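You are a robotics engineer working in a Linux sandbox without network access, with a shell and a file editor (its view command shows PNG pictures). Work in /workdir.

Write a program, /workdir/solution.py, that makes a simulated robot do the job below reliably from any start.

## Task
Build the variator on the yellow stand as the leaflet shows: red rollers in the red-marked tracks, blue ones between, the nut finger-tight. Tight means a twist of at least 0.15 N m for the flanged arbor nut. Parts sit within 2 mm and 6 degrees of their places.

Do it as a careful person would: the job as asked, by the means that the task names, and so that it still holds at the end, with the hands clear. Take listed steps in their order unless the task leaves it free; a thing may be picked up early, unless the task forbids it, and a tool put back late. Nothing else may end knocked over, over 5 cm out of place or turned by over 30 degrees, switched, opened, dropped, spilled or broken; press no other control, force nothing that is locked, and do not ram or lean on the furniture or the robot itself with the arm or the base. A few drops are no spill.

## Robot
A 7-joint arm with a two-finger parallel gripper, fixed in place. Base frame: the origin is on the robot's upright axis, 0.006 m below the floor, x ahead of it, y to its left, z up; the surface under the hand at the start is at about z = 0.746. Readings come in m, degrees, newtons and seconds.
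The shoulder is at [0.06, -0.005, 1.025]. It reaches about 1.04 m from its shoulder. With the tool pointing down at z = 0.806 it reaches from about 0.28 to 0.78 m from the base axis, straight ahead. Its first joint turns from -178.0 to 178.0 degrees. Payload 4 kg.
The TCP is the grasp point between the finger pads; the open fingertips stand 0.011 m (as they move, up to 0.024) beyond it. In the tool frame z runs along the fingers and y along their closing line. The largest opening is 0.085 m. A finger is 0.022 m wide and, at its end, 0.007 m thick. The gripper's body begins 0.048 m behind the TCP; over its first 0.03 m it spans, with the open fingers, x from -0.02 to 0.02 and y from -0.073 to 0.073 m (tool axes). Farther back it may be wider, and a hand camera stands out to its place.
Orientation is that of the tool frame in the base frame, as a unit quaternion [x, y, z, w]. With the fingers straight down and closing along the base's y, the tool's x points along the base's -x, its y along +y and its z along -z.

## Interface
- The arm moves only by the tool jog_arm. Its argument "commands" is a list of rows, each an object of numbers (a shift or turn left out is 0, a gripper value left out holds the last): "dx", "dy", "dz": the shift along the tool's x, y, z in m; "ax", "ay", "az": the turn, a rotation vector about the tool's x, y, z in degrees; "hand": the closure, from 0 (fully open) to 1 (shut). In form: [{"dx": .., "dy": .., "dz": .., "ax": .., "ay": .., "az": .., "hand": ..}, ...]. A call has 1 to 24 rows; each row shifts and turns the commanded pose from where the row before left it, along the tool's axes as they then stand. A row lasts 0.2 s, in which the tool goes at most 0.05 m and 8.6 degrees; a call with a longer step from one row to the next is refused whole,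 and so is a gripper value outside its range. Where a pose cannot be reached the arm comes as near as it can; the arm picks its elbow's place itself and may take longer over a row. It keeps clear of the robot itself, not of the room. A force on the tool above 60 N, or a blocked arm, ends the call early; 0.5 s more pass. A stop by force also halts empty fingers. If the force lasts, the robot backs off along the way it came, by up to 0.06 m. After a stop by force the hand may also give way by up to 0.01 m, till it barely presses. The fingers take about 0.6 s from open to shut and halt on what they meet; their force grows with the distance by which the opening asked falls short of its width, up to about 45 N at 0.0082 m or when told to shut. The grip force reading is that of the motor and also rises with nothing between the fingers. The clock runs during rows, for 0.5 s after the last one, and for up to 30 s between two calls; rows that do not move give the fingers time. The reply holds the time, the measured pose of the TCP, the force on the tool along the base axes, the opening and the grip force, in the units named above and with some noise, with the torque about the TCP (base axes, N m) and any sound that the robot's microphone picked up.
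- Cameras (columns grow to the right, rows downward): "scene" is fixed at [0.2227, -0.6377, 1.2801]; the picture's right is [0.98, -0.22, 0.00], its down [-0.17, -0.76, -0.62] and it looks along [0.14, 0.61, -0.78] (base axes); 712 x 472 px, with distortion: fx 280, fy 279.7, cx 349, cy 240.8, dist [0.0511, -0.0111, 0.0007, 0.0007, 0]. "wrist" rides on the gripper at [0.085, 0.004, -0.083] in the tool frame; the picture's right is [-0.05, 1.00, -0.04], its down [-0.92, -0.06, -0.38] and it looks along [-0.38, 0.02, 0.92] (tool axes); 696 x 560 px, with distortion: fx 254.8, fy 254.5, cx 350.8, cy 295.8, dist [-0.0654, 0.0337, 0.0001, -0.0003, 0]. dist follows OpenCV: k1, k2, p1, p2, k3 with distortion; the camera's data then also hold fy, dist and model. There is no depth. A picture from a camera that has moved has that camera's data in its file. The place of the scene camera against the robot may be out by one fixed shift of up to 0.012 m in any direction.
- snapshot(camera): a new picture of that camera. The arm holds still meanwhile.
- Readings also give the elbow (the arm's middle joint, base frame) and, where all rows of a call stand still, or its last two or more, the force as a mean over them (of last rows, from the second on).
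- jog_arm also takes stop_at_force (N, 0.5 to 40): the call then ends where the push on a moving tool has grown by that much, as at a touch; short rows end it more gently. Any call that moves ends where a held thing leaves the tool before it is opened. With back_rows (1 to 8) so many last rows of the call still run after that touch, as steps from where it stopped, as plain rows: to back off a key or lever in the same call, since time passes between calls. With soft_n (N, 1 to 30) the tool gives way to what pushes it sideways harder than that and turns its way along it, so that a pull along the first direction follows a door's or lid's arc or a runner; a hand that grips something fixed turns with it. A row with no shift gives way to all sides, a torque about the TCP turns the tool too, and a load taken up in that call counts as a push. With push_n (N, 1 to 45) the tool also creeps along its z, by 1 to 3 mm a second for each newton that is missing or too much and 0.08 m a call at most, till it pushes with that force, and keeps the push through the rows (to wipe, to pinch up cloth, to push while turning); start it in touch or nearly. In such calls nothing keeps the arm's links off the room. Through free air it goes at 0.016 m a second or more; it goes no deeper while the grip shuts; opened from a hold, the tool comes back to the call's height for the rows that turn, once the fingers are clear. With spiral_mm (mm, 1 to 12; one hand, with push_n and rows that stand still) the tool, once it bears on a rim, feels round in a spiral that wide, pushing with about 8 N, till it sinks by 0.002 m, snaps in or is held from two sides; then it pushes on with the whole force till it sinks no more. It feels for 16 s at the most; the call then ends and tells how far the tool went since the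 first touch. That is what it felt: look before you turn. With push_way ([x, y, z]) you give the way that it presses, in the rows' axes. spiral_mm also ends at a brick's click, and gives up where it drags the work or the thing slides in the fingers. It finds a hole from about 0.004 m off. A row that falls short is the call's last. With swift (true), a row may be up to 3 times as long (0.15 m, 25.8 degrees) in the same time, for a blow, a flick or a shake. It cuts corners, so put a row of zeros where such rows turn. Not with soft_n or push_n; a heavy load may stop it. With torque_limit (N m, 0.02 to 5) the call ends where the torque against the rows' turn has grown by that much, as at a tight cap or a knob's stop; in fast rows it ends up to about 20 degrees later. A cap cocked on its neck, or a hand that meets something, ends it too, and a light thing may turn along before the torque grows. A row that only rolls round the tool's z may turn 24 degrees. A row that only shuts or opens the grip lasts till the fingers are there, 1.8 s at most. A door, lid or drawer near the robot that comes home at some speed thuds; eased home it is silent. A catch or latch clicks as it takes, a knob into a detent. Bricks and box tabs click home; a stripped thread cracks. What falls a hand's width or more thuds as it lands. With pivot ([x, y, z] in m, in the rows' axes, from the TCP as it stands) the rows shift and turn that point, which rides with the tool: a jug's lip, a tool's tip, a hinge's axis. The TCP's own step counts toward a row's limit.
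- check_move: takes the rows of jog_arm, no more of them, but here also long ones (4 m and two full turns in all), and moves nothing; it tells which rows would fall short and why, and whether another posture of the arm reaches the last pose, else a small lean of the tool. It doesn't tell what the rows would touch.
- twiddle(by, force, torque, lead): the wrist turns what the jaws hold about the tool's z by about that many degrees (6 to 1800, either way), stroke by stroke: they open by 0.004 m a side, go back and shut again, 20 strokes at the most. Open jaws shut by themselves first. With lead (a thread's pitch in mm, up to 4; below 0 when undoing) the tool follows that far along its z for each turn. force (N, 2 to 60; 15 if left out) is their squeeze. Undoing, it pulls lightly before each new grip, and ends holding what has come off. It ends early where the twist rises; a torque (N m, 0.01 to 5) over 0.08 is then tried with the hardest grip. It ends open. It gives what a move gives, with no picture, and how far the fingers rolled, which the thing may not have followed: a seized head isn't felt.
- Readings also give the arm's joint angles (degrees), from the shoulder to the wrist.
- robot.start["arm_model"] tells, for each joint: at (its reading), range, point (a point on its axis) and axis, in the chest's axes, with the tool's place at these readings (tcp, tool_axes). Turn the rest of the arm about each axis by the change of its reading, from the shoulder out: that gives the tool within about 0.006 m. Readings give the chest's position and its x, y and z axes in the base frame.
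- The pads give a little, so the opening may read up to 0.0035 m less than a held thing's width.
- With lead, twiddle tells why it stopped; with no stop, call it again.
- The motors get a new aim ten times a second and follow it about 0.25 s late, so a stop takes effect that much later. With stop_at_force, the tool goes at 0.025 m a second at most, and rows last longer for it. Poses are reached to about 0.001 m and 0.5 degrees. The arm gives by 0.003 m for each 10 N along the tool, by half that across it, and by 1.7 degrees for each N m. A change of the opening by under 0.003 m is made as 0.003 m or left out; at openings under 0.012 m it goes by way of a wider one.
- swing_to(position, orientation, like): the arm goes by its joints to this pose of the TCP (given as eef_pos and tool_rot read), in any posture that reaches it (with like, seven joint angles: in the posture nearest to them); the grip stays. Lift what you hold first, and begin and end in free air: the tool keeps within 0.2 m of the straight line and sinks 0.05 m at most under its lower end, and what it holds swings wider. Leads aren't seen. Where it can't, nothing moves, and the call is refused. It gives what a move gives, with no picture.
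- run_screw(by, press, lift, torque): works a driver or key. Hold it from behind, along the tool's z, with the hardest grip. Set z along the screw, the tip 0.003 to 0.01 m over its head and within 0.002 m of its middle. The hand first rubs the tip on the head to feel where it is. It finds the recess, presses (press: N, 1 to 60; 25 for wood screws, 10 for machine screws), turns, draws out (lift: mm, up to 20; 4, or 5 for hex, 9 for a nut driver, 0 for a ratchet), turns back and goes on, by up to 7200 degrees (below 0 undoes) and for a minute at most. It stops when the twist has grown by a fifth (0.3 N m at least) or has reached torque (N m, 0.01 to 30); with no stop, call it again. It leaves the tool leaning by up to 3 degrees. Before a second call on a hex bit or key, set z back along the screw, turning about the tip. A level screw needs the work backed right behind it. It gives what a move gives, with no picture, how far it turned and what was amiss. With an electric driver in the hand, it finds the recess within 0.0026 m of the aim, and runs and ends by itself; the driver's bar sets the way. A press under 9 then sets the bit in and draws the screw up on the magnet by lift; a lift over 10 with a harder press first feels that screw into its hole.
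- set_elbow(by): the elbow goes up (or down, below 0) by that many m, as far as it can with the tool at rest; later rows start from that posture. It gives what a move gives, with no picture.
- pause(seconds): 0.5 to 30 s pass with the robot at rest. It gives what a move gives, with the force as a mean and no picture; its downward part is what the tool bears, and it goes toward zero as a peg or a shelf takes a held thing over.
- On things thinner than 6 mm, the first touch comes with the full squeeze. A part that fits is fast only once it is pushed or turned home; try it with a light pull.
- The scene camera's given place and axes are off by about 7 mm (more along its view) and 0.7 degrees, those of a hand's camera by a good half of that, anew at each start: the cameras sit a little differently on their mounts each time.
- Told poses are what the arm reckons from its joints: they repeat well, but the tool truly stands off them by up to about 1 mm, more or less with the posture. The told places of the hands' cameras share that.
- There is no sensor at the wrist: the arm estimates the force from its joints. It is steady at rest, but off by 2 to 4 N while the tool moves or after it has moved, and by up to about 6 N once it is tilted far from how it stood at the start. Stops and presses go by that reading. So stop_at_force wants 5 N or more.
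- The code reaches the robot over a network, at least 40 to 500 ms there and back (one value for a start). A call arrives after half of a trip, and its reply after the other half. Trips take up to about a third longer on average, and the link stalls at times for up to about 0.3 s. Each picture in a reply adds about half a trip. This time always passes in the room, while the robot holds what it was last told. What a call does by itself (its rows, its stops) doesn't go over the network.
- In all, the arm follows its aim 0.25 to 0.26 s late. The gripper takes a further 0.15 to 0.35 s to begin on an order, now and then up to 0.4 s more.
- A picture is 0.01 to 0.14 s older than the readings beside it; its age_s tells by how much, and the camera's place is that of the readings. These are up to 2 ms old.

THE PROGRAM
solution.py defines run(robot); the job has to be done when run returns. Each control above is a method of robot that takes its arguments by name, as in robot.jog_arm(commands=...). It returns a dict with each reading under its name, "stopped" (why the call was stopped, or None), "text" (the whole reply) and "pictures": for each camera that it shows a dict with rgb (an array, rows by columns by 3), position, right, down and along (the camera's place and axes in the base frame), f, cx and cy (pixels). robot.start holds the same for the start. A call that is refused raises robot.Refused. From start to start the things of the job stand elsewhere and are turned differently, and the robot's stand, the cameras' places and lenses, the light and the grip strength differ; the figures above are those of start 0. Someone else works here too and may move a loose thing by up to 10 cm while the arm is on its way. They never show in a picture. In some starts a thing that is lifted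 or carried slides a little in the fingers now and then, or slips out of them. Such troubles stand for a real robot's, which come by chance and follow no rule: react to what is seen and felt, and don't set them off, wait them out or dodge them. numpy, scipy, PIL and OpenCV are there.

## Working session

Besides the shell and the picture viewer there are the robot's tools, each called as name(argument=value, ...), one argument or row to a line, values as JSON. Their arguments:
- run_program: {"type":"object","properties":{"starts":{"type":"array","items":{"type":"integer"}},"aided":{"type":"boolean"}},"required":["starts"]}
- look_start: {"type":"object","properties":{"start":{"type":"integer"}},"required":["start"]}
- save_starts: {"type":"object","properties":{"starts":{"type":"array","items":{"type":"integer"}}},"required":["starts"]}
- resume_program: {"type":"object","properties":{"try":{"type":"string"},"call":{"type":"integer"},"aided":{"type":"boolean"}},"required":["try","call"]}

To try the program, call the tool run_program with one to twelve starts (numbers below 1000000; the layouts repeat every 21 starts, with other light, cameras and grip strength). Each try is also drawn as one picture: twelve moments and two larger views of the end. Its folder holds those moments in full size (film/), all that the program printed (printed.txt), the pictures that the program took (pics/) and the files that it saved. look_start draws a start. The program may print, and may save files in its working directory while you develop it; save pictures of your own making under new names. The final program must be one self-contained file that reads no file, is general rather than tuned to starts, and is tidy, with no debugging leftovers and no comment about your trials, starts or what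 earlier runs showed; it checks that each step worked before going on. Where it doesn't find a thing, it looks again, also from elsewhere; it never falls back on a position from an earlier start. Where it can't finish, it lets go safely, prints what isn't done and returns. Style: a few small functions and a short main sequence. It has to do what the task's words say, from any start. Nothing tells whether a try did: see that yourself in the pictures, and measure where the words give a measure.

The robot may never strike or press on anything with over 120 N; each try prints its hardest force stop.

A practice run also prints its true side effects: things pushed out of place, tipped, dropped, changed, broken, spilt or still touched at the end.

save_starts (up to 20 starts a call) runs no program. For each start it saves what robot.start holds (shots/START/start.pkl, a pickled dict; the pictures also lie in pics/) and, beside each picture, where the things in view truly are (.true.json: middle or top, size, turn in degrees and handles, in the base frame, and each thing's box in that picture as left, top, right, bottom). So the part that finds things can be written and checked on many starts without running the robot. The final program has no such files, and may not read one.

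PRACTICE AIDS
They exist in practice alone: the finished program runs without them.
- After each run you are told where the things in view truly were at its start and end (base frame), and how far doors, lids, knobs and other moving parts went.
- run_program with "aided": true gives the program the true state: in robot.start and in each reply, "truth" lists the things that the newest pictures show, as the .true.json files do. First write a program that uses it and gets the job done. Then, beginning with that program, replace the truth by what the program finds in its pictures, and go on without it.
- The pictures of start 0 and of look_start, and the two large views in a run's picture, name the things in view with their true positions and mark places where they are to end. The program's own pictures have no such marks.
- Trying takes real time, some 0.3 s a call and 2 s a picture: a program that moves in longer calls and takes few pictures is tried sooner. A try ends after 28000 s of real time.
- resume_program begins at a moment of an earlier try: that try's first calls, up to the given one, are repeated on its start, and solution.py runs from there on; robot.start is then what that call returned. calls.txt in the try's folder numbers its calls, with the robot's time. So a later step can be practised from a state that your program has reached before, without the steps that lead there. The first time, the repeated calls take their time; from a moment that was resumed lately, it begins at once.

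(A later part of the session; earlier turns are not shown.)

```bash
cd /workdir && wc -l src/*.py dev/*.py && cat src/a_geo.py src/b_shapes.py
```

```text
   80 src/a_geo.py
  130 src/b_shapes.py
  175 src/c_vision.py
  113 src/d_arm.py
   98 src/e_eye.py
  137 src/f_parts.py
  151 src/g_bench.py
  217 src/h_build.py
   40 dev/ba.py
  100 dev/base.py
   29 dev/ex1.py
   29 dev/ex2.py
   15 dev/ex3.py
  113 dev/ex4.py
   47 dev/lib.py
  113 dev/log.py
    9 dev/mk.py
   41 dev/rz.py
   18 dev/show.py
 1655 total
"""Builds the scooter variator on its stand, guided by the wrist camera and by touch.

Lengths are in mm and angles in degrees; a pose is a 4 x 4 matrix in the base frame.
"""
from collections import namedtuple
from functools import lru_cache

import cv2
import numpy as np
from numpy.linalg import inv
from scipy.spatial.transform import Rotation

X, Y, Z = np.eye(3)


class Trouble(Exception):
    """A step did not work."""


# ---------------------------------------------------------------- geometry

def shift(x=0.0, y=0.0, z=0.0):
    pose = np.eye(4)
    pose[:3, 3] = x, y, z
    return pose


def turn(vector):
    pose = np.eye(4)
    pose[:3, :3] = cv2.Rodrigues(np.radians(np.asarray(vector, float)))[0]
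    return pose


def nudged(pose, by=(0, 0, 0), about=(0, 0, 0)):
    """The pose shifted, and turned about its own origin, along the base axes."""
    result = turn(about) @ pose
    result[:3, 3] = pose[:3, 3] + by
    return result


def carry(pose, points):
    return np.asarray(points, float) @ pose[:3, :3].T + pose[:3, 3]


def difference(goal, pose):
    """The shift and the turn, along the base axes, that lead from pose to goal."""
    rotation = Rotation.from_matrix(goal[:3, :3] @ pose[:3, :3].T)
    return goal[:3, 3] - pose[:3, 3], rotation.as_rotvec(degrees=True)


def length(vector):
    return np.linalg.norm(vector, axis=-1)


def unit(vector):
    return vector / np.maximum(length(vector), 1e-9)[..., None]


def heading(vector):
    return np.degrees(np.arctan2(vector[1], vector[0]))


def wrapped(angle, period=360):
    return (angle + period / 2) % period - period / 2


def lean(axis):
    """The shortest turn that takes the upright to this axis."""
    return unit(np.cross(Z, axis)) * np.degrees(np.arccos(np.clip(axis[2], -1, 1)))


def lattice(*axes):
    return np.stack(np.meshgrid(*axes, indexing="ij"), -1).astype(float)


def around(centre, radius, step, heights):
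    """A grid of points about a place, at each of these heights."""
    span = np.arange(-(radius // step), radius // step + 1) * step
    return lattice(centre[0] + span, centre[1] + span, heights)


# ---------------------------------------------------------------- shapes

Prism = namedtuple("Prism", "outline low high bore", defaults=[0])
Thing = namedtuple("Thing", "shape pose score", defaults=[0.0])


def circle(radius, corners=40):
    angles = np.arange(corners) * 2 * np.pi / corners
    return radius * np.c_[np.cos(angles), np.sin(angles)]


def box(x0, x1, y0, y1):
    return np.array([[x0, y0], [x1, y0], [x1, y1], [x0, y1]], float)


def spun(outline, angle):
    return outline @ turn(angle * Z)[:2, :2].T


def prism_edges(outline, low, high, spacing):
    """Points on a prism's edges: place, direction, and the normals of the two faces there."""
    corners = np.c_[outline, np.zeros(len(outline))]
    sides = np.roll(corners, -1, 0) - corners
    normals = np.cross(unit(sides), Z)

    def spread(extent):
        count = max(1, round(extent / spacing))
        return (np.arange(count) + 0.5) / count

    for corner, side, normal, before in zip(corners, sides, normals, np.roll(normals, 1, 0)):
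        for share in spread(length(side)):
            yield corner + share * side + high * Z, unit(side), normal, Z
            yield corner + share * side + low * Z, unit(side), normal, -Z
        for share in spread(high - low) if high - low > spacing else ():
            yield corner + (low + share * (high - low)) * Z, Z, normal, before


class Shape:
    """A solid made of upright prisms, with its origin in the middle of its foot.

    clarity is the share of its edges that stand out in a picture.
    """

    def __init__(self, prisms, size=1.0, clarity=0.8):
        self.size, self.clarity = size, clarity
        prisms = [Prism(*(size * np.asarray(value) for value in p)) for p in prisms]
        corners = np.array([(*xy, z) for p in prisms for xy in p.outline for z in p[1:3]])
        self.low, self.high = corners.min(0), corners.max(0)
        self.radius, self.height = length(corners[:, :2]).max(), self.high[2]
        self.cell = 0.4 if self.radius < 20 else 1.0
        self.origin = self.low - 2 * self.cell
        self.solid = np.zeros(((self.high - self.origin) / self.cell + 3).astype(int), bool)
        edges = []
        for prism in prisms:
            outlines = [prism.outline] + ([circle(prism.bore)[::-1]] if prism.bore else [])
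            for outline in outlines:
                edges += prism_edges(outline, prism.low, prism.high, 4 * self.cell)
            self.fill(outlines, prism.low, prism.high)
        self.points, self.directions, self.left, self.right = np.array(edges).swapaxes(0, 1)
        self.sharp = (self.left * self.right).sum(1) < 0.8
        self.body = np.random.default_rng(0).choice(np.argwhere(self.solid), 40) * self.cell + self.origin

    def fill(self, outlines, low, high):
        layer = np.zeros(self.solid.shape[:2], np.uint8)
        cells = [(o - self.origin[:2])[:, ::-1] / self.cell for o in outlines]
        cv2.fillPoly(layer, [c.round().astype(np.int32) for c in cells], 1)
        core = cv2.erode(layer, np.ones((3, 3), np.uint8)) > 0
        first, last = np.round((np.array([low, high]) - self.origin[2]) / self.cell).astype(int)
        self.solid[:, :, first + 1:max(last, first + 2)] |= core[:, :, None]

    def resembles(self, rgb):
        """How well each colour suits the shape, from 0 to 1."""
        return np.ones(rgb.shape[:-1])

    def contains(self, points):
        cells = np.round((points - self.origin) / self.cell).astype(int)
        cells = np.clip(cells, 0, np.array(self.solid.shape) - 1)
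        return self.solid[cells[..., 0], cells[..., 1], cells[..., 2]]

    def hides(self, points, eye):
        """Whether the solid stands between each point and the eye."""
        rays = unit(eye - points) + 1e-9
        walls = (np.array([self.low, self.high])[:, None] - points) / rays
        enter, leave = np.maximum(walls.min(0).max(1), 0), walls.max(0).min(1)
        hidden = enter < leave
        steps = np.linspace(enter[hidden], leave[hidden], 60)[..., None]
        hidden[hidden] = self.contains(points[hidden] + steps * rays[hidden]).any(0)
        return hidden


def fingertip(opening):
    """How far the fingertips stand beyond the TCP at this opening."""
    return np.sqrt(57.5 ** 2 - (opening / 2 - 5.6) ** 2) - 32.8


@lru_cache
def hand(opening):
    """The room that the gripper takes up, in the tool frame."""
    tip, inner = fingertip(opening), opening / 2
    finger = [(box(-13, 13, inner - 1.5, inner + 9), tip - 39, tip + 1.5),
              (box(-10, 10, inner + 2, inner + 17), tip - 36, tip - 8),
              (box(-22, 22, min(inner - 2, 14), inner + 34), tip - 66, tip - 36)]
    return Shape([Prism(spun(outline, angle), low, high)
                  for outline, low, high in finger for angle in (0, 180)]
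                 + [Prism(box(-22, 22, -75, 75), -90, -46)])


WRIST = [Prism(circle(45), -150, -78), Prism(circle(68), -230, -150), Prism(box(40, 112, -42, 42), -170, -62)]
STAND = [Prism(box(-70, 70, -65, 65), 0, 12), Prism(circle(16), 12, 29.5),
         Prism(circle(6.5), 30, 106.5), Prism(circle(5.85), 106.5, 121.5)]
FINNED = [Prism(circle(56, 80), 7.5, 9.7), Prism(circle(15), 20.5, 29, 6.8)]
SHIM = [Prism(circle(16), 0, 1.2, 7.6)]
BOSS = [Prism(circle(12), 0, 39, 7.5)]
MOVABLE = [Prism(circle(17.5), 8, 36.3, 13.6), Prism(circle(13.6), 0, 36.3, 12.3),
           Prism(circle(56, 60), 11.4, 13.4, 15.5), Prism(circle(51.3, 60), 13.4, 24, 48.3),
           *(Prism(spun(box(43, 51, -2.4, 2.4), angle), 14, 39.2) for angle in (0, 120, 240)),
           *(Prism(spun(box(17, 47, y, y + 2.2), angle), 11, 20.3)
             for angle in range(30, 360, 60) for y in (-9.8, 7.6))]
ROLLER = [Prism(circle(8.8), 0, 14, 5.5)]
NOTCHED = np.vstack([box(39.3, 51.6, -6.4, 6.4)[[1, 0, 3, 2]], circle(52, 72)[2:23]])
RAMP = [Prism(np.vstack([spun(NOTCHED, angle) for angle in (0, 120, 240)]), 0, 2.8),
        Prism(circle(21), 2.8, 12.8, 7.4)]
GUIDE = [Prism(np.array([[-5.7, -w], [5.7, -w], [5.7, -2.8], [-2.6, -2.8],
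                         [-2.6, 2.8], [5.7, 2.8], [5.7, w], [-5.7, w]]), low, high)
         for w, low, high in ((6, 0, 4), (8, 4, 14))]
COLLAR = [Prism(circle(13), 0, 12, 7.5)]
WASHER = [Prism(circle(14), 0, 2, 6.6)]
NUT = [Prism(circle(12.2), 0, 1.8, 8), Prism(circle(10.9, 6), 0, 12.8, 6.1)]
```

```bash
cd /workdir && cat src/c_vision.py src/d_arm.py
```

```text
# ---------------------------------------------------------------- pictures

def camera_pose(picture):
    pose = shift(*np.multiply(picture["position"], 1000))
    axes = np.array([picture["right"], picture["down"], picture["along"]]).T
    pose[:3, :3] = Rotation.from_matrix(axes).as_matrix()
    return pose


def sample(image, pixels):
    """The image's values at these pixels, zero outside it."""
    flat = np.asarray(pixels, np.float32).reshape(-1, 2)
    rows = np.resize(flat, (len(flat) // 256 + 1, 256, 2))
    values = cv2.remap(image, rows, None, cv2.INTER_LINEAR).reshape(-1, *image.shape[2:])
    return values[:len(flat)].reshape(np.shape(pixels)[:-1] + image.shape[2:])


class View:
    """A picture with its camera's pose, its edges and the known things that block it."""

    def __init__(self, picture, pose, blockers=()):
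        self.picture, self.pose, self.blockers = picture, pose, list(blockers)
        self.focal = np.array([picture["f"], picture.get("fy", picture["f"])])
        self.centre = np.array([picture["cx"], picture["cy"]])
        self.distortion = picture.get("dist", np.zeros(5))
        self.rgb = picture["rgb"].astype(np.float32)
        soft = cv2.GaussianBlur(16 * np.sqrt(self.rgb + 4), (0, 0), 0.7)
        self.dx, self.dy = cv2.Scharr(soft, -1, 1, 0) / 32, cv2.Scharr(soft, -1, 0, 1) / 32
        xx, yy, xy = ((a * b).sum(2) for a, b in
                      ((self.dx, self.dx), (self.dy, self.dy), (self.dx, self.dy)))
        self.grain = 3 * np.sqrt(np.quantile(xx + yy, 0.3)) + 2
        slant = np.dstack([xx - yy, 2 * xy]) / (xx + yy + self.grain ** 2)[..., None]
        self.slant = slant.astype(np.float32)

    def pixels(self, points):
        local = (points - self.pose[:3, 3]) @ self.pose[:3, :3]
        flat = local[..., :2] / np.maximum(local[..., 2:], 1)
        k1, k2, p1, p2, k3 = self.distortion
        r2 = np.minimum((flat ** 2).sum(-1, keepdims=True), 4)
        bent = flat * (1 + r2 * (k1 + r2 * (k2 + r2 * k3)) + 2 * flat @ [[p2], [p1]])
        return (bent + r2 * [p2, p1]) * self.focal + self.centre

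    def shows(self, points, owner=None):
        """Whether each point is in the picture, and behind no blocker other than its owner."""
        pixels, eye = self.pixels(points), self.pose[:3, 3]
        shown = ((pixels > 3) & (pixels < np.array(self.rgb.shape[1::-1]) - 4)).all(-1)
        shown &= unit(points - eye) @ self.pose[:3, 2] > 0.55
        for thing in self.blockers:
            if thing.shape is not owner:
                back = inv(thing.pose)
                shown[shown] = ~thing.shape.hides(carry(back, points[shown]), carry(back, eye))
        return shown

    def visible_edges(self, thing):
        """The numbers of the thing's edge points that this view should show."""
        shape, eye = thing.shape, carry(inv(thing.pose), self.pose[:3, 3])
        rays = eye - shape.points
        left, right = (rays * shape.left).sum(1) > 0, (rays * shape.right).sum(1) > 0
        edges = np.flatnonzero(np.where(shape.sharp, left | right, left != right))
        edges = edges[self.shows(carry(thing.pose, shape.points[edges]), shape)]
        return edges[~shape.hides(shape.points[edges], eye)]

    def trace(self, thing, edges):
        """The pixels of these edge points, and the edges' normals in the picture."""
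        points = thing.shape.points[edges]
        ends = np.array([points, points + thing.shape.directions[edges] / 10])
        pixels, ahead = self.pixels(carry(thing.pose, ends))
        return pixels, unit(ahead - pixels)[:, ::-1] * [1, -1]

    def agreement(self, pixels, normals):
        """Near 1 where the picture has an edge with that normal, 0 on average elsewhere."""
        nx, ny = normals.T
        return (sample(self.slant, pixels) * np.c_[nx * nx - ny * ny, 2 * nx * ny]).sum(-1)

    def snap_to_edges(self, pixels, normals, reach):
        """The nearby edge along each normal, and how clear it is."""
        steps = np.arange(-2 * reach - 1, 2 * reach + 1.1, 0.5)
        line = pixels[:, None] + steps[:, None] * normals[:, None]
        nx, ny = normals.T[..., None, None]
        slope = length(sample(self.dx, line) * nx + sample(self.dy, line) * ny)
        before, here, after = slope[:, :-4], slope[:, 2:-2], slope[:, 4:]
        peaks = (here >= slope[:, 1:-3]) & (here > slope[:, 3:-1])
        merit = peaks * np.sqrt(here) * np.exp(-0.5 * (steps[2:-2] / reach) ** 2)
        best = np.arange(len(pixels)), merit.argmax(1)
        bend = np.maximum(2 * here - before - after, 1e-3)[best]
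        offset = steps[2:-2][best[1]] + np.clip((after - before)[best] / bend / 2, -0.5, 0.5)
        clarity = peaks[best] * here[best] ** 2 / (here[best] ** 2 + self.grain ** 2)
        return pixels + offset[:, None] * normals, clarity


def fit(scene, spread, reaches=(3, 2, 1.5, 1, 1)):
    """The numbers for which scene(numbers), a list of (view, thing), lies on the pictures' edges.

    spread tells how far from zero each number may be expected to lie.
    """
    numbers, spread = np.zeros(len(spread)), np.asarray(spread, float)
    for reach in reaches:
        matches = []
        for view, thing in scene(numbers * spread):
            edges = view.visible_edges(thing)
            pixels, normals = view.trace(thing, edges)
            matches.append((edges, normals, *view.snap_to_edges(pixels, normals, reach)))

        def misses(trial):
            return np.concatenate([
                ((view.pixels(carry(thing.pose, thing.shape.points[edges])) - found) * normals).sum(1)
                for (view, thing), (edges, normals, found, _) in zip(scene(trial * spread), matches)])

        clarity = np.concatenate([match[3] for match in matches])
        miss, prior = misses(numbers), np.eye(len(numbers))
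        slopes = np.array([(misses(numbers + 0.01 * row) - miss) / 0.01 for row in prior])
        step = np.zeros_like(numbers)
        for _ in range(5):
            weighted = slopes * clarity / (1 + ((miss + step @ slopes) / (0.5 * reach)) ** 2)
            step = -np.linalg.solve(weighted @ slopes.T + prior, weighted @ miss + numbers)
        numbers = numbers + step
    return numbers * spread


def nearest(views, point):
    """The few views that show the point best."""
    showing = [view for view in views if view.shows(point[None])[0]]
    return sorted(showing or views, key=lambda view: length(view.pose[:3, 3] - point))[:4]


def likeness(thing, views):
    """How well the pictures show the thing's edges and colour where they belong; about 1 is usual."""
    shape, body = thing.shape, carry(thing.pose, thing.shape.body)
    votes = np.concatenate([v.agreement(*v.trace(thing, v.visible_edges(thing))) for v in views])
    colours = np.concatenate([sample(v.rgb, v.pixels(body[v.shows(body, shape)])) for v in views])
    colour = colours.sum(0) / max(len(colours), 1)
    return votes.sum() / (len(votes) + 10) / shape.clarity * shape.resembles(colour)


def refined(thing, views, spread=(3, 3, 3, 5, 5, 10), axes=np.eye(4)):
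    """The thing fitted to the pictures; spread is its freedom along and about these axes."""
    def moved(numbers):
        by, about = numbers.reshape(2, 3) @ axes[:3, :3].T
        return Thing(thing.shape, nudged(thing.pose, by, about))

    result = moved(fit(lambda numbers: [(view, moved(numbers)) for view in views], spread))
    return result._replace(score=likeness(result, views))


def search(shape, views, spots, attitudes):
    """A quick likeness of the shape for each attitude at each of these spots, which lie close together."""
    centre = spots.mean(0)
    things = [Thing(shape, shift(*centre) @ attitude) for attitude in attitudes]
    views = [(v, (v.pixels(spots) - v.pixels(centre))[:, None]) for v in nearest(views, centre)]
    body = carry(things[0].pose, shape.body[:12])
    suits = shape.resembles(np.median([sample(view.rgb, view.pixels(body) + offsets).mean(1)
                                       for view, offsets in views], 0))
    votes, counts = np.zeros((len(things), len(spots))), np.full((len(things), 1), 30)
    likely = suits > 0.5
    for row, thing in enumerate(things if likely.any() else ()):
        for view, offsets in views:
            edges = view.visible_edges(thing)
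            pixels, normals = view.trace(thing, edges[::len(edges) // 70 + 1])
            votes[row, likely] += view.agreement(pixels + offsets[likely], normals).sum(1)
            counts[row] += len(pixels)
    return votes / counts * suits


def candidates(shape, views, spots, attitudes, count=1):
    """The likeliest poses of the shape among these spots and attitudes, the best first."""
    spots = spots.reshape(-1, 3)
    scores = np.zeros((len(attitudes), len(spots)))
    patches = (spots[:, :2] - spots[:, :2].min(0)) // 60 @ [1, 1000]
    for patch in np.unique(patches):
        scores[:, patches == patch] = search(shape, views, spots[patches == patch], attitudes)
    for _ in range(count):
        row, best = np.unravel_index(scores.argmax(), scores.shape)
        yield Thing(shape, shift(*spots[best]) @ attitudes[row], scores[row, best])
        scores[:, length((spots - spots[best])[:, :2]) < shape.radius] = -1

# ---------------------------------------------------------------- the arm

def downward(yaw):
    """The tool pointing down, with its camera on the side of this heading."""
    return turn(yaw * Z) @ turn(180 * X)


class Arm:
    """The robot's controls in poses and mm.

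    aim is the commanded pose, pose the measured one, and load the width of what is held.
    """

    def __init__(self, robot):
        self.robot, self.load = robot, 0
        model = robot.start["arm_model"]
        base, shoulder, _, elbow, _, wrist, _ = np.multiply(model["point"], 1000)
        self.shoulder = np.multiply(robot.start["chest position"], 1000) + [*base[:2], shoulder[2]]
        self.links = length(np.diff([shoulder, elbow, wrist, np.multiply(model["tcp"], 1000)], axis=0))
        self.read(robot.start)

    def read(self, reply):
        self.pose = self.aim = shift(*np.multiply(reply["eef_pos"], 1000))
        self.pose[:3, :3] = Rotation.from_quat(reply["tool_rot"]).as_matrix()
        self.opening = reply["opening"] * 1000

    def call(self, control, **arguments):
        """Use a control; tells why it stopped early, if it did."""
        try:
            reply = getattr(self.robot, control)(**arguments)
        except self.robot.Refused as refusal:
            raise Trouble(f"the robot refused a move ({refusal})") from refusal
        self.read(reply)
        if self.opening < self.load - 3:
            self.load = 0
            raise Trouble("it slipped out of the fingers")
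        return reply["stopped"]

    def outward(self, point):
        return unit((point - self.shoulder) * [1, 1, 0])

    def posture(self, pose):
        """The joint angles for this pose with the elbow up, or None if it is out of reach."""
        upper, fore, last = self.links
        wrist = carry(pose, -last * Z) - self.shoulder
        bend = (wrist @ wrist - upper ** 2 - fore ** 2) / (2 * upper * fore)
        if not -0.8 < bend < 0.96:
            return None
        elbow = np.arccos(bend)
        lift = (np.arctan2(length(wrist[:2]), wrist[2])
                - np.arctan2(fore * np.sin(elbow), upper + fore * bend))
        lift, elbow = np.degrees([lift, elbow])
        forearm = turn(heading(wrist) * Z) @ turn((lift + elbow) * Y)
        roll, pitch, spin = Rotation.from_matrix((forearm.T @ pose)[:3, :3]).as_euler("ZYZ", True)
        return [heading(wrist), lift, 0, elbow, -roll, pitch, wrapped(180 - spin)]

    def reaches(self, pose):
        joints = self.posture(pose)
        return joints is not None and joints[5] < 112 and abs(joints[6]) < 165

    def drawn_in(self, pose):
        """The pose, brought as much nearer to the robot as its reach requires."""
        options = (nudged(pose, -way * self.outward(pose[:3, 3])) for way in range(0, 200, 5))
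        return next(filter(self.posture, options), pose)

    def effort(self, pose):
        """How far the tool is from pointing down, with its camera turned away from the robot."""
        twist = wrapped(heading(pose[:3, 0]) - heading(pose[:3, 3] - self.shoulder))
        return np.degrees(np.arccos(min(-pose[2, 2], 1))) + abs(twist) / 20

    def swing(self, goal):
        """Go through free air by the joints."""
        joints = self.posture(goal)
        if joints is None:
            raise Trouble("a place is out of reach")
        if self.call("swing_to", position=(goal[:3, 3] / 1000).tolist(),
                     orientation=Rotation.from_matrix(goal[:3, :3]).as_quat().tolist(),
                     like=np.clip(joints, -170, 170).tolist()):
            raise Trouble("the arm was stopped on its way")

    def jog(self, goal, speed, **options):
        """Go in a straight line; tells why the arm stopped, if it did."""
        by, about = difference(goal, self.aim)
        count = int(max(length(by) / (0.2 * speed), length(about) / 8)) + 1
        rows = []
        for share in np.arange(count) / count:
            step = np.array([by / 1000, about]) @ nudged(self.aim, about=share * about)[:3, :3] / count
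            rows.append(dict(zip(("dx", "dy", "dz", "ax", "ay", "az"), step.ravel().tolist())))
        for first in range(0, count, 24):
            stopped = self.call("jog_arm", commands=rows[first:first + 24], **options)
            if stopped:
                return stopped
        self.aim = goal

    def move(self, goal, speed=150):
        """Go in a straight line through free air, where the measured pose corrects the aim."""
        if self.jog(goal, speed):
            raise Trouble("the arm was stopped on its way")
        by, about = difference(self.pose, goal)
        share = 0.3 if length(by) < 1.5 and length(about) < 1 else 1
        self.aim = nudged(goal, share * by, share * about)

    def feel(self, goal, speed=10):
        """Go gently until something is touched; tells how far above the goal that was."""
        self.jog(goal, speed, stop_at_force=7)
        return self.pose[2, 3] - goal[2, 3]

    def grip(self, opening):
        """Drive the fingers to this opening, or against what lies between them."""
        aim, self.load = self.aim, 0
        self.call("jog_arm", commands=[{"hand": float(np.clip(1 - opening / 85, 0, 1))}])
        self.aim = aim
```

```bash
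cd /workdir && cat src/e_eye.py src/f_parts.py
```

```text
# ---------------------------------------------------------------- the wrist camera

FINGER_STRIPS = [Prism(box(10.9, 11, y, y + 5.2), -26.3, 7.5) for y in (43.9, -49.1)]
TABLE_HEIGHTS = np.arange(722, 772, 8)


class Eye:
    """The wrist camera. told is its place on the tool as given, mount as calibrated."""

    def __init__(self, arm):
        self.arm = arm
        self.told = self.mount = inv(arm.pose) @ camera_pose(self.picture())

    def picture(self, camera="wrist"):
        return self.arm.robot.snapshot(camera=camera)["pictures"][camera]

    def look(self, blockers=()):
        """A new view, which also holds the tool's pose at that moment."""
        picture = self.picture()
        tool = camera_pose(picture) @ inv(self.told)
        view = View(picture, tool @ self.mount, [Thing(hand(round(self.arm.opening)), tool), *blockers])
        view.tool = tool
        return view

    def look_at(self, target, distance, yaw=0, tilt=0):
        """A view of the target; yaw and tilt count from the way out from the robot."""
        out = self.arm.outward(target)
        for angle in range(tilt, 70, 3):
            pose = turn(angle * np.cross(out, Z)) @ downward(heading(out) + yaw)
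            pose[:3, 3] = target - carry(pose, self.mount[:3, 3] + distance * unit(Z - 0.25 * X))
            if self.arm.posture(pose):
                break
        self.arm.swing(pose)
        return self.look()

    def tour(self, centre):
        """Views of the table on both sides of this place."""
        out, stops = self.arm.outward(centre), [(130, 60), (370, 40), (360, -140), (130, -130)]
        return [self.look_at(centre + left * np.cross(Z, out) + ahead * out, 320, tilt=12)
                for left, ahead in stops + [(-left, ahead) for left, ahead in stops[::-1]]]

    def calibrate(self, stand, views, reaches, fingers=0):
        """Fit the camera's mount, with the stand's pose and size, to views from all round.

        The open fingers, which every picture shows, count as much as so many views.
        """
        mount = self.mount
        mean = View(dict(views[0].picture, rgb=np.mean([v.rgb for v in views], 0)), mount)
        strips = [(mean, Thing(Shape(FINGER_STRIPS), np.eye(4)))] * fingers

        def scene(numbers):
            mean.pose = self.mount = nudged(mount, numbers[:3], numbers[3:6])
            for view in views:
                view.pose = view.tool @ self.mount
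            pose = nudged(stand.pose, numbers[6:9], numbers[9] * Z)
            pose[:3, :3] *= 1 + numbers[10]
            return [(view, Thing(stand.shape, pose)) for view in views] + strips

        spread = [5, 5, 5, 0.5, 0.5, 0.5, 5, 5, 8, 3, 0.04]
        pose = scene(fit(scene, spread, reaches))[0][1].pose
        shape = Shape(STAND, stand.shape.size * pose[2, 2])
        pose[:3, :3] /= pose[2, 2]
        return Thing(shape, pose, likeness(Thing(shape, pose), views))


def yellow_patch(views):
    """The middle of the most stand-like yellow patch at the table's height."""
    grid = around((0, 0), 900, 4, [TABLE_HEIGHTS.mean() + 11])[:, :, 0]
    scores = []
    for view in views:
        rgb = sample(view.rgb, view.pixels(grid))
        yellow = (np.minimum(rgb[..., 0], 1.4 * rgb[..., 1]) - rgb[..., 2]) / (rgb.max(2) + 40)
        scores.append(cv2.blur(yellow, (31, 31)) - 0.7 * cv2.blur(yellow, (61, 61)))
    return grid.reshape(-1, 3)[np.max(scores, 0).argmax()]


def survey(eye):
    """The stand, and views of the table round it; calibrates the camera on the way."""
    arm, scene = eye.arm, eye.picture("scene")
    clues = [View(scene, camera_pose(scene)), eye.look()]
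    for distance in (270, 300, 330):
        views = [eye.look_at(yellow_patch(clues), distance + 70)]
        centre = yellow_patch(views)
        views += [eye.look_at(centre, distance, yaw) for yaw in (-120, 120, 0)]
        out = arm.outward(centre)
        attitudes = [turn((heading(out) - angle) * Z) for angle in range(0, 180, 3)]
        stand, = candidates(Shape(STAND, 0.96), views[:1], around(centre, 20, 2, TABLE_HEIGHTS), attitudes)
        stand.pose[2, 3] = TABLE_HEIGHTS.mean()
        stand = eye.calibrate(stand, views, (14, 12, 10, 8, 6, 5, 4, 3, 2))
        if stand.score > 0.8:
            views += eye.tour(centre)
            stand = eye.calibrate(stand, views, (6, 5, 4, 3, 2, 1.5))
            return eye.calibrate(stand, views, (3, 2, 1.5, 1, 1), fingers=10), views
        eye.mount = eye.told
        clues = [eye.look_at(carry(turn(angle * Z), [550, 0, centre[2]]), 450) for angle in (30, -15, -60)]
    raise Trouble("the yellow stand is not to be seen")


# ---------------------------------------------------------------- the parts

# The fingers close to this width along the axis, on the point at this height. Their tips reach
# past it by depth, and no corner of them may sink further under it than room.
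Hold = namedtuple("Hold", "width axis height depth room")

# A part looks the same when spun by its period. rests are the turns that lay it on a face, the
# usual one first. It ends at the height seat over the table. The hand takes it to proud above
# that, leaning by slant at the most.
Kind = namedtuple("Kind", "name count prisms colour clarity period rests seat holds proud slant",
                  defaults=[0, 33])
ROUND, UPRIGHT, LEANING, LYING, OVERTURNED = 5, 0 * Y, 35 * Y, 90 * Y, 180 * Y

KINDS = [
    Kind("finned face", 1, FINNED, (175, 178, 168), 0.8, ROUND, [UPRIGHT], 23.3,
         [Hold(30.4, Y, 26, 4, 4.7)]),
    Kind("shim", 1, SHIM, (228, 208, 125), 0.85, ROUND, [UPRIGHT], 52.3,
         [Hold(32, Y, 0.6, 4.6, 6.5)]),
    Kind("boss", 1, BOSS, (138, 130, 110), 0.75, ROUND, [UPRIGHT, LYING], 53.5,
         [Hold(24, Y, 28, 8, 10)]),
    Kind("movable face", 1, MOVABLE, (124, 122, 110), 0.65, 120, [UPRIGHT], 53.5,
         [Hold(34.6, Y, 31, 7, 9)]),
    *(Kind(name, 3, ROLLER, colour, 0.65, ROUND, [LYING, UPRIGHT], 71.3,
           [Hold(14, Z, 7, 1.5, 7), Hold(17.6, Y, 7, 3, 5.5)], proud=5, slant=8)
      for name, colour in (("red roller", (180, 80, 62)), ("blue roller", (80, 108, 154)))),
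    Kind("ramp plate", 1, RAMP, (95, 98, 97), 0.65, 120, [UPRIGHT], 82.5,
         [Hold(42, Y, 8.5, 4, 4.7)]),
    Kind("slide guide", 3, GUIDE, (198, 192, 164), 0.55, 360,
         [UPRIGHT, LYING, -LYING, 90 * X, -90 * X, OVERTURNED], 80.9,
         [Hold(16, Y, 10, 3.3, 5), Hold(11.4, X, 10, 3.3, 5)]),
    Kind("collar", 1, COLLAR, (84, 84, 80), 0.7, ROUND, [UPRIGHT, LEANING, LYING], 95.3,
         [Hold(26, Y, 8, 4, 6)]),
    Kind("washer", 1, WASHER, (204, 200, 190), 0.85, ROUND, [UPRIGHT], 107.3,
         [Hold(28, Y, 1, 4.5, 7)]),
    Kind("nut", 1, NUT, (170, 148, 82), 0.6, 60, [UPRIGHT, LEANING, LYING, OVERTURNED], 109.3,
         [Hold(19, Y, 8, 4, 5.3)], proud=6.5, slant=4),
]


def tone(rgb):
    """A colour's redness, blueness and brightness, on a logarithmic scale."""
    return np.log(np.add(rgb, 8)) @ [[1, 0, 0], [-1, -1, 1], [0, 1, 0]]


class Part(Shape):
    """A kind of part, in the size that it has here."""

    def __init__(self, kind, size):
        super().__init__(kind.prisms, size, kind.clarity)
        self.kind = kind
        self.spins = np.array([turn(angle * Z) for angle in range(0, 360, kind.period)])

    def resembles(self, rgb):
        usual = tone(self.kind.colour)
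        slack = [0.12 + 0.3 * length(usual[:2])] * 2 + [0.5]
        return np.clip(2 - np.abs((tone(rgb) - usual) / slack).max(-1), 0, 1)

    def resting(self, rest, yaws):
        """Its poses on a level surface, with its middle over the origin."""
        pose = turn(rest) @ shift(z=-self.height / 2)
        pose[2, 3] -= carry(pose, self.points)[:, 2].min()
        return [turn(yaw * Z) @ pose for yaw in yaws]

    def aspects(self, rest, step):
        """Those of its resting poses that look clearly different."""
        span = 360 if self.kind.period == 360 or length(rest) % 180 else step
        return self.resting(rest, range(0, span, step))


# ---------------------------------------------------------------- finding things

CREDIBLE = 0.62
LEVEL, LOOSE = (3, 3, 3, 0.1, 0.1, 10), (3, 3, 3, 15, 15, 10)


def middle(thing):
    return carry(thing.pose, thing.shape.height / 2 * Z)


def outline(thing):
    return carry(thing.pose, thing.shape.points)


def best(things):
    return max(things, key=lambda thing: thing.score)


def best_spin(thing, views, angles, spread=LEVEL):
    """The thing refined from the likeliest of these spins about its axis."""
    options = [Thing(thing.shape, thing.pose @ turn(angle * Z)) for angle in angles]
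    options.sort(key=lambda option: -likeness(option, views))
    return best(refined(option, views, spread) for option in options[:3])


def pinpoint(thing, views, rests):
    """The pose of a part that lies about there, in one of these rests."""
    part, options = thing.shape, []
    views = nearest(views, middle(thing))
    spots = around(middle(thing), 6, 1, outline(thing)[:, 2].min() + np.arange(-9, 10, 3))
    for rest in rests:
        found = refined(*candidates(part, views, spots, part.aspects(rest, 15)), views, LEVEL)
        leaning = refined(refined(found, views, LOOSE), views, LOOSE)
        found, spread = (leaning, LOOSE) if leaning.score > found.score + 0.08 else (found, LEVEL)
        if part.kind.period in (60, 120):
            found = best_spin(found, views, range(0, part.kind.period, 5), spread)
        options.append(found._replace(score=found.score * (0.9 if options else 1)))
    return best(options)


def sightings(part, views, spots, rests):
    """Poses in which the part may lie on these spots."""
    for rest in rests:
        for rough in candidates(part, views, spots, part.aspects(rest, 40), 3 * part.kind.count):
            yield pinpoint(rough, views, [rest])


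def newcomers(found, known):
    """The credible ones of the found things that have a place of their own; large ones go first."""
    things = list(known)
    for thing in sorted(found, key=lambda thing: -thing.score - thing.shape.radius / 200):
        apart = all(length((middle(thing) - middle(other))[:2]) > max(thing.shape.radius, other.shape.radius)
                    for other in things)
        wanted = sum(other.shape is thing.shape for other in things) < thing.shape.kind.count
        if thing.score > CREDIBLE and apart and wanted:
            things.append(thing)
    return things[len(known):]


def find_leaflet(views, foot, out):
    """The pose of the leaflet's lower edge, which is looked for behind the stand's foot."""
    edge, span = Shape([Prism(box(-210, 210, 0, 3), 0, 2)]), np.arange(-150, 150)[:, None]
    attitudes = [turn((heading(out) - 90 + angle) * Z) for angle in np.arange(-30, 30, 0.5)]
    line, = candidates(edge, views, foot + (230 + span) * out, attitudes)
    line, = candidates(edge, views, carry(line.pose, 1.5 * span * X), [turn(heading(line.pose[:, 0]) * Z)])
    return line.pose
```

```bash
cd /workdir && cat src/g_bench.py src/h_build.py
```

```text
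# ---------------------------------------------------------------- planning

Grasp = namedtuple("Grasp", "thing tool width usual")


def grasps(thing):
    """All ways to take the part, with the fingers closing level."""
    part, axis = thing.shape, thing.pose[:3, 2]
    for hold in part.kind.holds:
        width, centre = hold.width * part.size, carry(thing.pose, hold.height * part.size * Z)
        lines = part.spins[:, :3, :3] @ hold.axis
        lines = np.unique(np.vstack([lines, -lines]).round(6), axis=0) @ thing.pose[:3, :3].T
        for line in lines[np.abs(lines[:, 2]) < 0.2]:
            side = unit(np.cross(axis if axis[2] > 0.7 else Z, line))
            straight = shift(*centre)
            straight[:3, :3] = np.c_[side, line, np.cross(side, line)]
            for tilt in (*range(-30, 31, 5), 45, 60):
                sin, cos = abs(np.sin(np.radians(tilt))) + 1e-6, np.cos(np.radians(tilt))
                aside = np.clip(11 - (hold.room - hold.depth * cos) / sin, 0, 6.5)
                depth = min(hold.depth, (hold.room - (11 - aside) * sin) / cos)
                tool = straight @ turn(tilt * Y) @ shift(np.sign(tilt) * aside, 0, depth - fingertip(width))
                yield Grasp(thing, tool, width, hold is part.kind.holds[0])


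class Bench:
    """What is known to be on the table, and which moves that leaves room for."""

    def __init__(self, eye):
        self.arm, self.wrist = eye.arm, Shape(WRIST)
        stand, self.views = survey(eye)
        self.foot, self.size = stand.pose[:3, 3], stand.shape.size
        self.leaflet = find_leaflet(self.views, self.foot, self.arm.outward(self.foot))
        self.parts = [Part(kind, self.size) for kind in KINDS]
        self.built, self.loose, self.bumps = [stand], [], []
        self.face = self.red_track = None
        self.look_for(self.parts, self.views, self.foot, 560, faces=1)

    def look_for(self, parts, views, centre, radius, faces=None):
        """Take note of those parts that the views show about this place; tells if there are any."""
        spots = around(centre, radius, 2, self.foot[2] + self.size * np.array([0, 9, 18]))
        across, behind, _ = np.moveaxis(carry(inv(self.leaflet), spots), -1, 0)
        spots = spots[(np.abs(behind + 170) < 330) & ((np.abs(across) > 215) | (behind < 0))]
        found = [thing for part in parts for thing in sightings(part, views, spots, part.kind.rests[:faces])]
        found = newcomers(found, self.built + self.loose)
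        self.loose += found
        return bool(found)

    def forget(self, thing):
        self.loose = [other for other in self.loose if other is not thing]

    def register(self, views):
        """Bring the poses of the built parts into line with these close views."""
        def scene(by):
            return [(view, Thing(thing.shape, nudged(thing.pose, by)))
                    for view in views for thing in self.built if thing.shape.radius > 40]

        if self.face:
            self.built[self.face] = best_spin(
                self.built[self.face], views, np.arange(-12, 13, 1.5), (1, 1, 0.5, 0.01, 0.01, 2))
        by = fit(scene, (1, 1, 1))
        self.built = [thing if number == self.face else Thing(thing.shape, nudged(thing.pose, by))
                      for number, thing in enumerate(self.built)]

    def add(self, thing, views):
        """Count the part as built in. The movable face shows which tracks are marked red."""
        def redness(angle):
            marks = carry(thing.pose, [self.size * carry(turn((angle + third) * Z), [38, 0, 12])
                                       for third in (0, 120, 240)])
            return sum(tone(sample(view.rgb, view.pixels(marks)))[:, 0].sum() for view in views)

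        if thing.shape.kind.prisms is MOVABLE:
            self.face, self.red_track = len(self.built), max((30, 90), key=redness)
        self.built.append(thing)

    def seats(self, part):
        """The vacant poses for the part in the variator."""
        kind, size = part.kind, self.size
        if kind.count == 1 and kind.prisms is not RAMP:
            pose = self.built[0].pose @ shift(z=kind.seat * size)
            if kind.prisms is MOVABLE:
                pose[:2, 3] = middle(self.built[-1])[:2]
            return [pose]
        face = self.built[self.face]
        pose = face.pose @ shift(z=(kind.seat - face.shape.kind.seat) * size)
        if kind.prisms is RAMP:
            return [pose]
        if kind.prisms is GUIDE:
            ways = [shift(45.4 * size)]
        else:
            track = turn((self.red_track + (0 if kind.name == "red roller" else 60)) * Z)
            ways = [track @ shift(28.8 * size) @ turn(side * X) @ shift(z=-7 * size) for side in (90, -90)]
        seats = [Thing(part, pose @ turn(third * Z) @ way) for third in (0, 120, 240) for way in ways]
        taken = [middle(thing) for thing in self.built if thing.shape is part]
        return [seat.pose for seat in seats if all(length(middle(seat) - place) > 20 for place in taken)]

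    def clearings(self, part):
        """Plain, empty places beside the stand, the best first."""
        def clutter(spot):
            patch = around(spot, part.radius + 14, 2, [spot[2] + 5])
            edges = [length(sample(v.slant, v.pixels(patch))).mean() for v in nearest(self.views, spot)]
            return np.mean(edges) + sum(length(middle(thing) - spot) < thing.shape.radius + part.radius + 35
                                        for thing in self.loose)

        spots = self.foot + np.c_[circle(110 + part.radius, 24), np.zeros(24)]
        return sorted(spots[np.abs(length((spots - self.arm.shoulder)[:, :2]) - 510) < 170], key=clutter)[:3]

    def is_free(self, tool, opening, strict=True):
        """Whether the hand can be there, clear of the table, the leaflet and, if strict, the parts."""
        sheet = carry(self.leaflet @ turn(60 * X), lattice(range(-228, 229, 6), range(0, 310, 6), [4]))
        points = np.vstack([sheet.reshape(-1, 3), *self.bumps,
                            *map(outline, self.built + self.loose if strict else [])])
        return all(carry(tool, shape.points)[:, 2].min() > self.foot[2] + clearance
                   and not shape.contains(carry(inv(tool), points)).any()
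                   for shape, clearance in ((hand(round(opening)), -9), (self.wrist, 12)))

    def ways(self, goals, held, slant, rise):
        """Tool poses that put the held part in one of these poses from this height, the best first."""
        tools = (np.array(goals)[:, None] @ held.shape.spins @ inv(held.pose)).reshape(-1, 4, 4)
        tools = tools[(-tools[:, 2, 2] > np.cos(np.radians(slant))) & (np.abs(tools[:, 2, 1]) < 0.12)]
        return (tool for tool in sorted(tools, key=self.arm.effort)
                if self.arm.reaches(tool) and self.arm.reaches(nudged(tool, rise * Z)))

    def headroom(self, part):
        """How far over its seat the part is clear of the arbor."""
        return self.built[0].shape.height - part.kind.seat * self.size + (15 if part.kind.prisms is ROLLER else 8)

    def way_to_seat(self, held):
        part = held.shape
        return next(self.ways(self.seats(part), held, part.kind.slant, self.headroom(part)), None)

    def way_to_table(self, held, rests, spots):
        ways = (tool for rest in rests if rest is not LEANING for spot in spots for tool in self.ways(
            shift(*spot) @ held.shape.aspects(rest, 15), held, 65, 30) if self.is_free(tool, 40))
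        return next(ways, None)

    def choose_grasp(self, thing):
        """The best grasp from which the part can be built in or, failing that, be laid down better."""
        part, spots = thing.shape, self.clearings(thing.shape)
        options = sorted(grasps(thing), key=lambda grasp: self.arm.effort(grasp.tool))
        for strict in (True, False):
            for rest in (None, *part.kind.rests):
                for grasp in options:
                    tool, held = grasp.tool, Thing(part, inv(grasp.tool) @ thing.pose)
                    if (self.arm.reaches(tool) and self.arm.reaches(nudged(tool, 30 * Z))
                            and (grasp.usual and self.way_to_seat(held) is not None if rest is None
                                 else self.way_to_table(held, [rest], spots) is not None)
                            and self.is_free(tool, grasp.width + 7, strict)):
                        return grasp
        raise Trouble("there is no way to take it")


# ---------------------------------------------------------------- handling

PECKS = [(0, 0), (0, 0), *circle(0.7, 4), *circle(1.4, 6), *circle(2.3, 2)]


class Fitter:
    """Moves the parts. held is the part in the hand, with its pose in the tool frame."""

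    def __init__(self, robot):
        self.arm = Arm(robot)
        self.eye = Eye(self.arm)
        self.bench = Bench(self.eye)
        self.held = None

    def aloft(self, pose):
        return self.arm.drawn_in(nudged(pose, (self.bench.foot[2] + 200 - pose[2, 3]) * Z))

    def rise(self):
        if self.arm.pose[2, 3] < self.bench.foot[2] + 195:
            self.arm.move(self.aloft(self.arm.aim))

    def fly_over(self, pose):
        self.rise()
        self.arm.swing(self.aloft(pose))

    def stepped_back(self, tool, rise):
        """A pose above the tool's from which the camera looks more nearly straight down on its work."""
        back = self.arm.drawn_in(nudged(tool, rise * Z - 60 * unit(tool[:3, 0] * [1, 1, 0])))
        return back if self.bench.is_free(back, 60) else self.arm.drawn_in(nudged(tool, (rise + 30) * Z))

    def look(self):
        held = [Thing(self.held.shape, self.arm.pose @ self.held.pose)] if self.arm.load else []
        return self.eye.look(self.bench.built + held)

    def seek(self, part, centre):
        """Find a part again: about this place first, then all over the table."""
        self.rise()
        self.arm.grip(85)
        centre, bench = np.r_[centre[:2], self.bench.foot[2]], self.bench
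        views = [self.eye.look_at(centre + np.r_[aside, 0], 300) for aside in circle(60, 3)]
        if not bench.look_for([part], views, centre, 180):
            bench.views = self.eye.tour(bench.foot)
            bench.look_for([part], bench.views, bench.foot, 620)

    def approach(self, thing):
        """Go close to a part and see how it lies; gives the grasp, or None if the part is not there."""
        arm, bench, part = self.arm, self.bench, thing.shape
        grasp = bench.choose_grasp(thing)
        for _ in range(4):
            viewpoint = self.stepped_back(grasp.tool, 55)
            self.fly_over(viewpoint)
            arm.grip(grasp.width + 7)
            arm.move(viewpoint)
            views = [self.look()]
            if pinpoint(thing, views, part.kind.rests).score < CREDIBLE:
                return None
            arm.move(arm.drawn_in(nudged(grasp.tool, 45 * Z)))
            arm.feel(nudged(grasp.tool, 22 * Z), speed=25)
            thing = pinpoint(thing, views + [self.look()], part.kind.rests)
            if thing.score < CREDIBLE:
                return None
            planned, grasp = grasp, bench.choose_grasp(thing)
            if length(difference(grasp.tool, planned.tool)[1]) < 25:
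                return grasp
        raise Trouble("it is not clear how it lies")

    def pick(self, thing):
        """Take a part and lift it; tells whether it is held."""
        arm, grasp = self.arm, self.approach(thing)
        if grasp is None:
            return False
        arm.move(nudged(grasp.tool, 18 * Z))
        if arm.feel(grasp.tool, speed=14) > 3:
            tips = lattice([-8, 0, 8], np.array([-1, 1]) * (arm.opening / 2 + 3), [fingertip(arm.opening)])
            self.bench.bumps.append(carry(arm.pose, tips).reshape(-1, 3))
            self.bench.loose.append(grasp.thing)
        else:
            arm.grip(grasp.width - 10)
            self.held = Thing(thing.shape, inv(grasp.tool) @ grasp.thing.pose)
            self.held.pose[:3, 3] -= carry(inv(grasp.tool), arm.pose[:3, 3]) * [1, 0, 1]
            if abs(arm.opening - grasp.width) < 2.5:
                arm.load = arm.opening
            else:
                arm.grip(arm.opening + 7 if arm.opening > grasp.width else grasp.width + 7)
        arm.move(nudged(arm.aim, 30 * Z), speed=60)
        return arm.load > 0

    def check_hold(self, view):
        """See how the part sits in the fingers, as it may have slid."""
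        part, pose = self.held.shape, view.tool @ self.held.pose
        steady = refined(Thing(part, pose), [view], (1, 0.3, 0.3, 0.5, 2, 1), view.tool)
        spots = pose[:3, 3] + lattice(range(-8, 9), [0], range(-8, 9)) @ view.tool[:3, :3].T
        attitudes = [nudged(pose, -pose[:3, 3], angle * view.tool[:3, 1]) for angle in range(-20, 21, 5)]
        slid = refined(*candidates(part, [view], spots, attitudes), [view], (2, 0.3, 2, 1, 5, 2), view.tool)
        self.held = Thing(part, inv(view.tool) @ (slid if slid.score > steady.score + 0.1 else steady).pose)

    def line_up(self):
        """Bring the held part over its seat; gives the tool's pose for that seat, or None."""
        arm, bench, part = self.arm, self.bench, self.held.shape
        tool = bench.way_to_seat(self.held)
        if tool is None or abs(arm.load - part.kind.holds[0].width * part.size) > 2.5:
            return None
        hover = nudged(tool, bench.headroom(part) * Z)
        self.fly_over(self.stepped_back(hover, 40))
        views = [self.look()]
        arm.move(hover)
        views.append(self.look())
        bench.register(views)
        if part.kind.prisms is not ROLLER:
            self.check_hold(views[1])
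        tools = (np.array(bench.seats(part))[:, None] @ part.spins @ inv(self.held.pose)).reshape(-1, 4, 4)
        tool = min(tools, key=lambda option: sum(map(length, difference(option, tool))))
        return tool if length(lean(-tool[:3, 2])) < 1.5 * part.kind.slant else None

    def insert(self, tool):
        """Lower the held part into its fit, trying close by where it catches; tells if it went in."""
        arm, part = self.arm, self.held.shape
        goal = nudged(tool, part.kind.proud * part.size * Z)
        short = arm.pose[2, 3] - goal[2, 3] - 4
        for aside in PECKS:
            aim = nudged(goal, goal[:3, :2] @ aside * [1, 1, 0])
            arm.move(nudged(aim, (short + 4) * Z), speed=30)
            short = arm.feel(nudged(aim, -2 * Z)) - 2
            if short < 2.5:
                return True
        arm.move(nudged(tool, self.bench.headroom(part) * Z), speed=40)
        return False

    def tighten(self):
        """Run the nut down its thread until the twist is well above finger-tight."""
        for _ in range(6):
            stopped = self.arm.call("twiddle", by=1800, force=15, torque=0.4, lead=1.25 * float(self.bench.size))
            self.arm.load = 0
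            if stopped and "rose to the torque" in stopped:
                return
        raise Trouble("it does not become tight")

    def release(self, tool):
        """Let go of the part that this tool pose seats, and see that it lies in its seat."""
        arm, part = self.arm, self.held.shape
        seat = Thing(part, tool @ self.held.pose)
        if arm.load:
            arm.grip(arm.load + 4)
        arm.move(nudged(arm.aim, 25 * Z), speed=60)
        views = [self.look()]
        arm.move(nudged(arm.aim, max(self.bench.headroom(part) - 25, 0) * Z))
        arm.move(self.stepped_back(arm.aim, 10))
        views.append(self.look())
        spots = around(seat.pose[:3, 3], 4, 1, seat.pose[2, 3] + np.arange(-1, 12))
        rough, = candidates(part, views, spots, [nudged(seat.pose, -seat.pose[:3, 3])])
        thing = best_spin(rough, views, range(0, 60, 5) if part.kind.prisms is NUT else [0])
        if thing.score > 0.45 and abs(middle(thing) - middle(seat))[2] < 2.2:
            self.bench.add(thing, views)
            return True
        return False

    def lay_down(self):
        """Set the held part down beside the stand, on its usual face if the hand can turn that far."""
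        arm, bench, part = self.arm, self.bench, self.held.shape
        tool = bench.way_to_table(self.held, part.kind.rests, bench.clearings(part))
        if tool is None:
            raise Trouble("there is no place to lay it down")
        self.fly_over(tool)
        arm.move(arm.drawn_in(nudged(tool, 55 * Z)))
        arm.feel(nudged(tool, 8 * Z), speed=25)
        arm.feel(nudged(tool, -3 * Z))
        bench.loose.append(Thing(part, arm.pose @ self.held.pose))
        arm.grip(arm.load + 7)
        arm.move(nudged(arm.aim, 30 * Z), speed=60)

    def attempt(self, part):
        """One try at building in a part of this kind; tells whether it worked."""
        bench = self.bench
        things = [thing for thing in bench.loose if thing.shape is part]
        if not things:
            return False
        thing = min(things, key=lambda option: length(middle(option) - self.arm.shoulder))
        bench.forget(thing)
        if not self.pick(thing):
            return False
        tool = self.line_up()
        if tool is None or not self.insert(tool):
            return False
        if part.kind.prisms is NUT:
            self.tighten()
        return self.release(tool)

    def install(self, part):
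        """Build in one part of this kind, taking it anew or looking for it as often as need be."""
        reason = "it could not be found, taken or seated"
        for _ in range(8):
            try:
                if self.attempt(part):
                    return
            except Trouble as trouble:
                reason = trouble
            if self.arm.load:
                self.lay_down()
            if sum(thing.shape is part for thing in self.bench.built + self.bench.loose) < part.kind.count:
                self.seek(part, self.arm.pose[:3, 3])
        raise Trouble(reason)


def run(robot):
    steps = [kind.name for kind in KINDS for _ in range(kind.count)]
    try:
        fitter = Fitter(robot)
        for part in fitter.bench.parts:
            for _ in range(part.kind.count):
                fitter.install(part)
                steps.pop(0)
        fitter.rise()
        print("The variator is built and its nut is tight.")
    except Trouble as trouble:
        print(f"Stopped: {trouble}. Not fitted: {', '.join(steps)}.")
```

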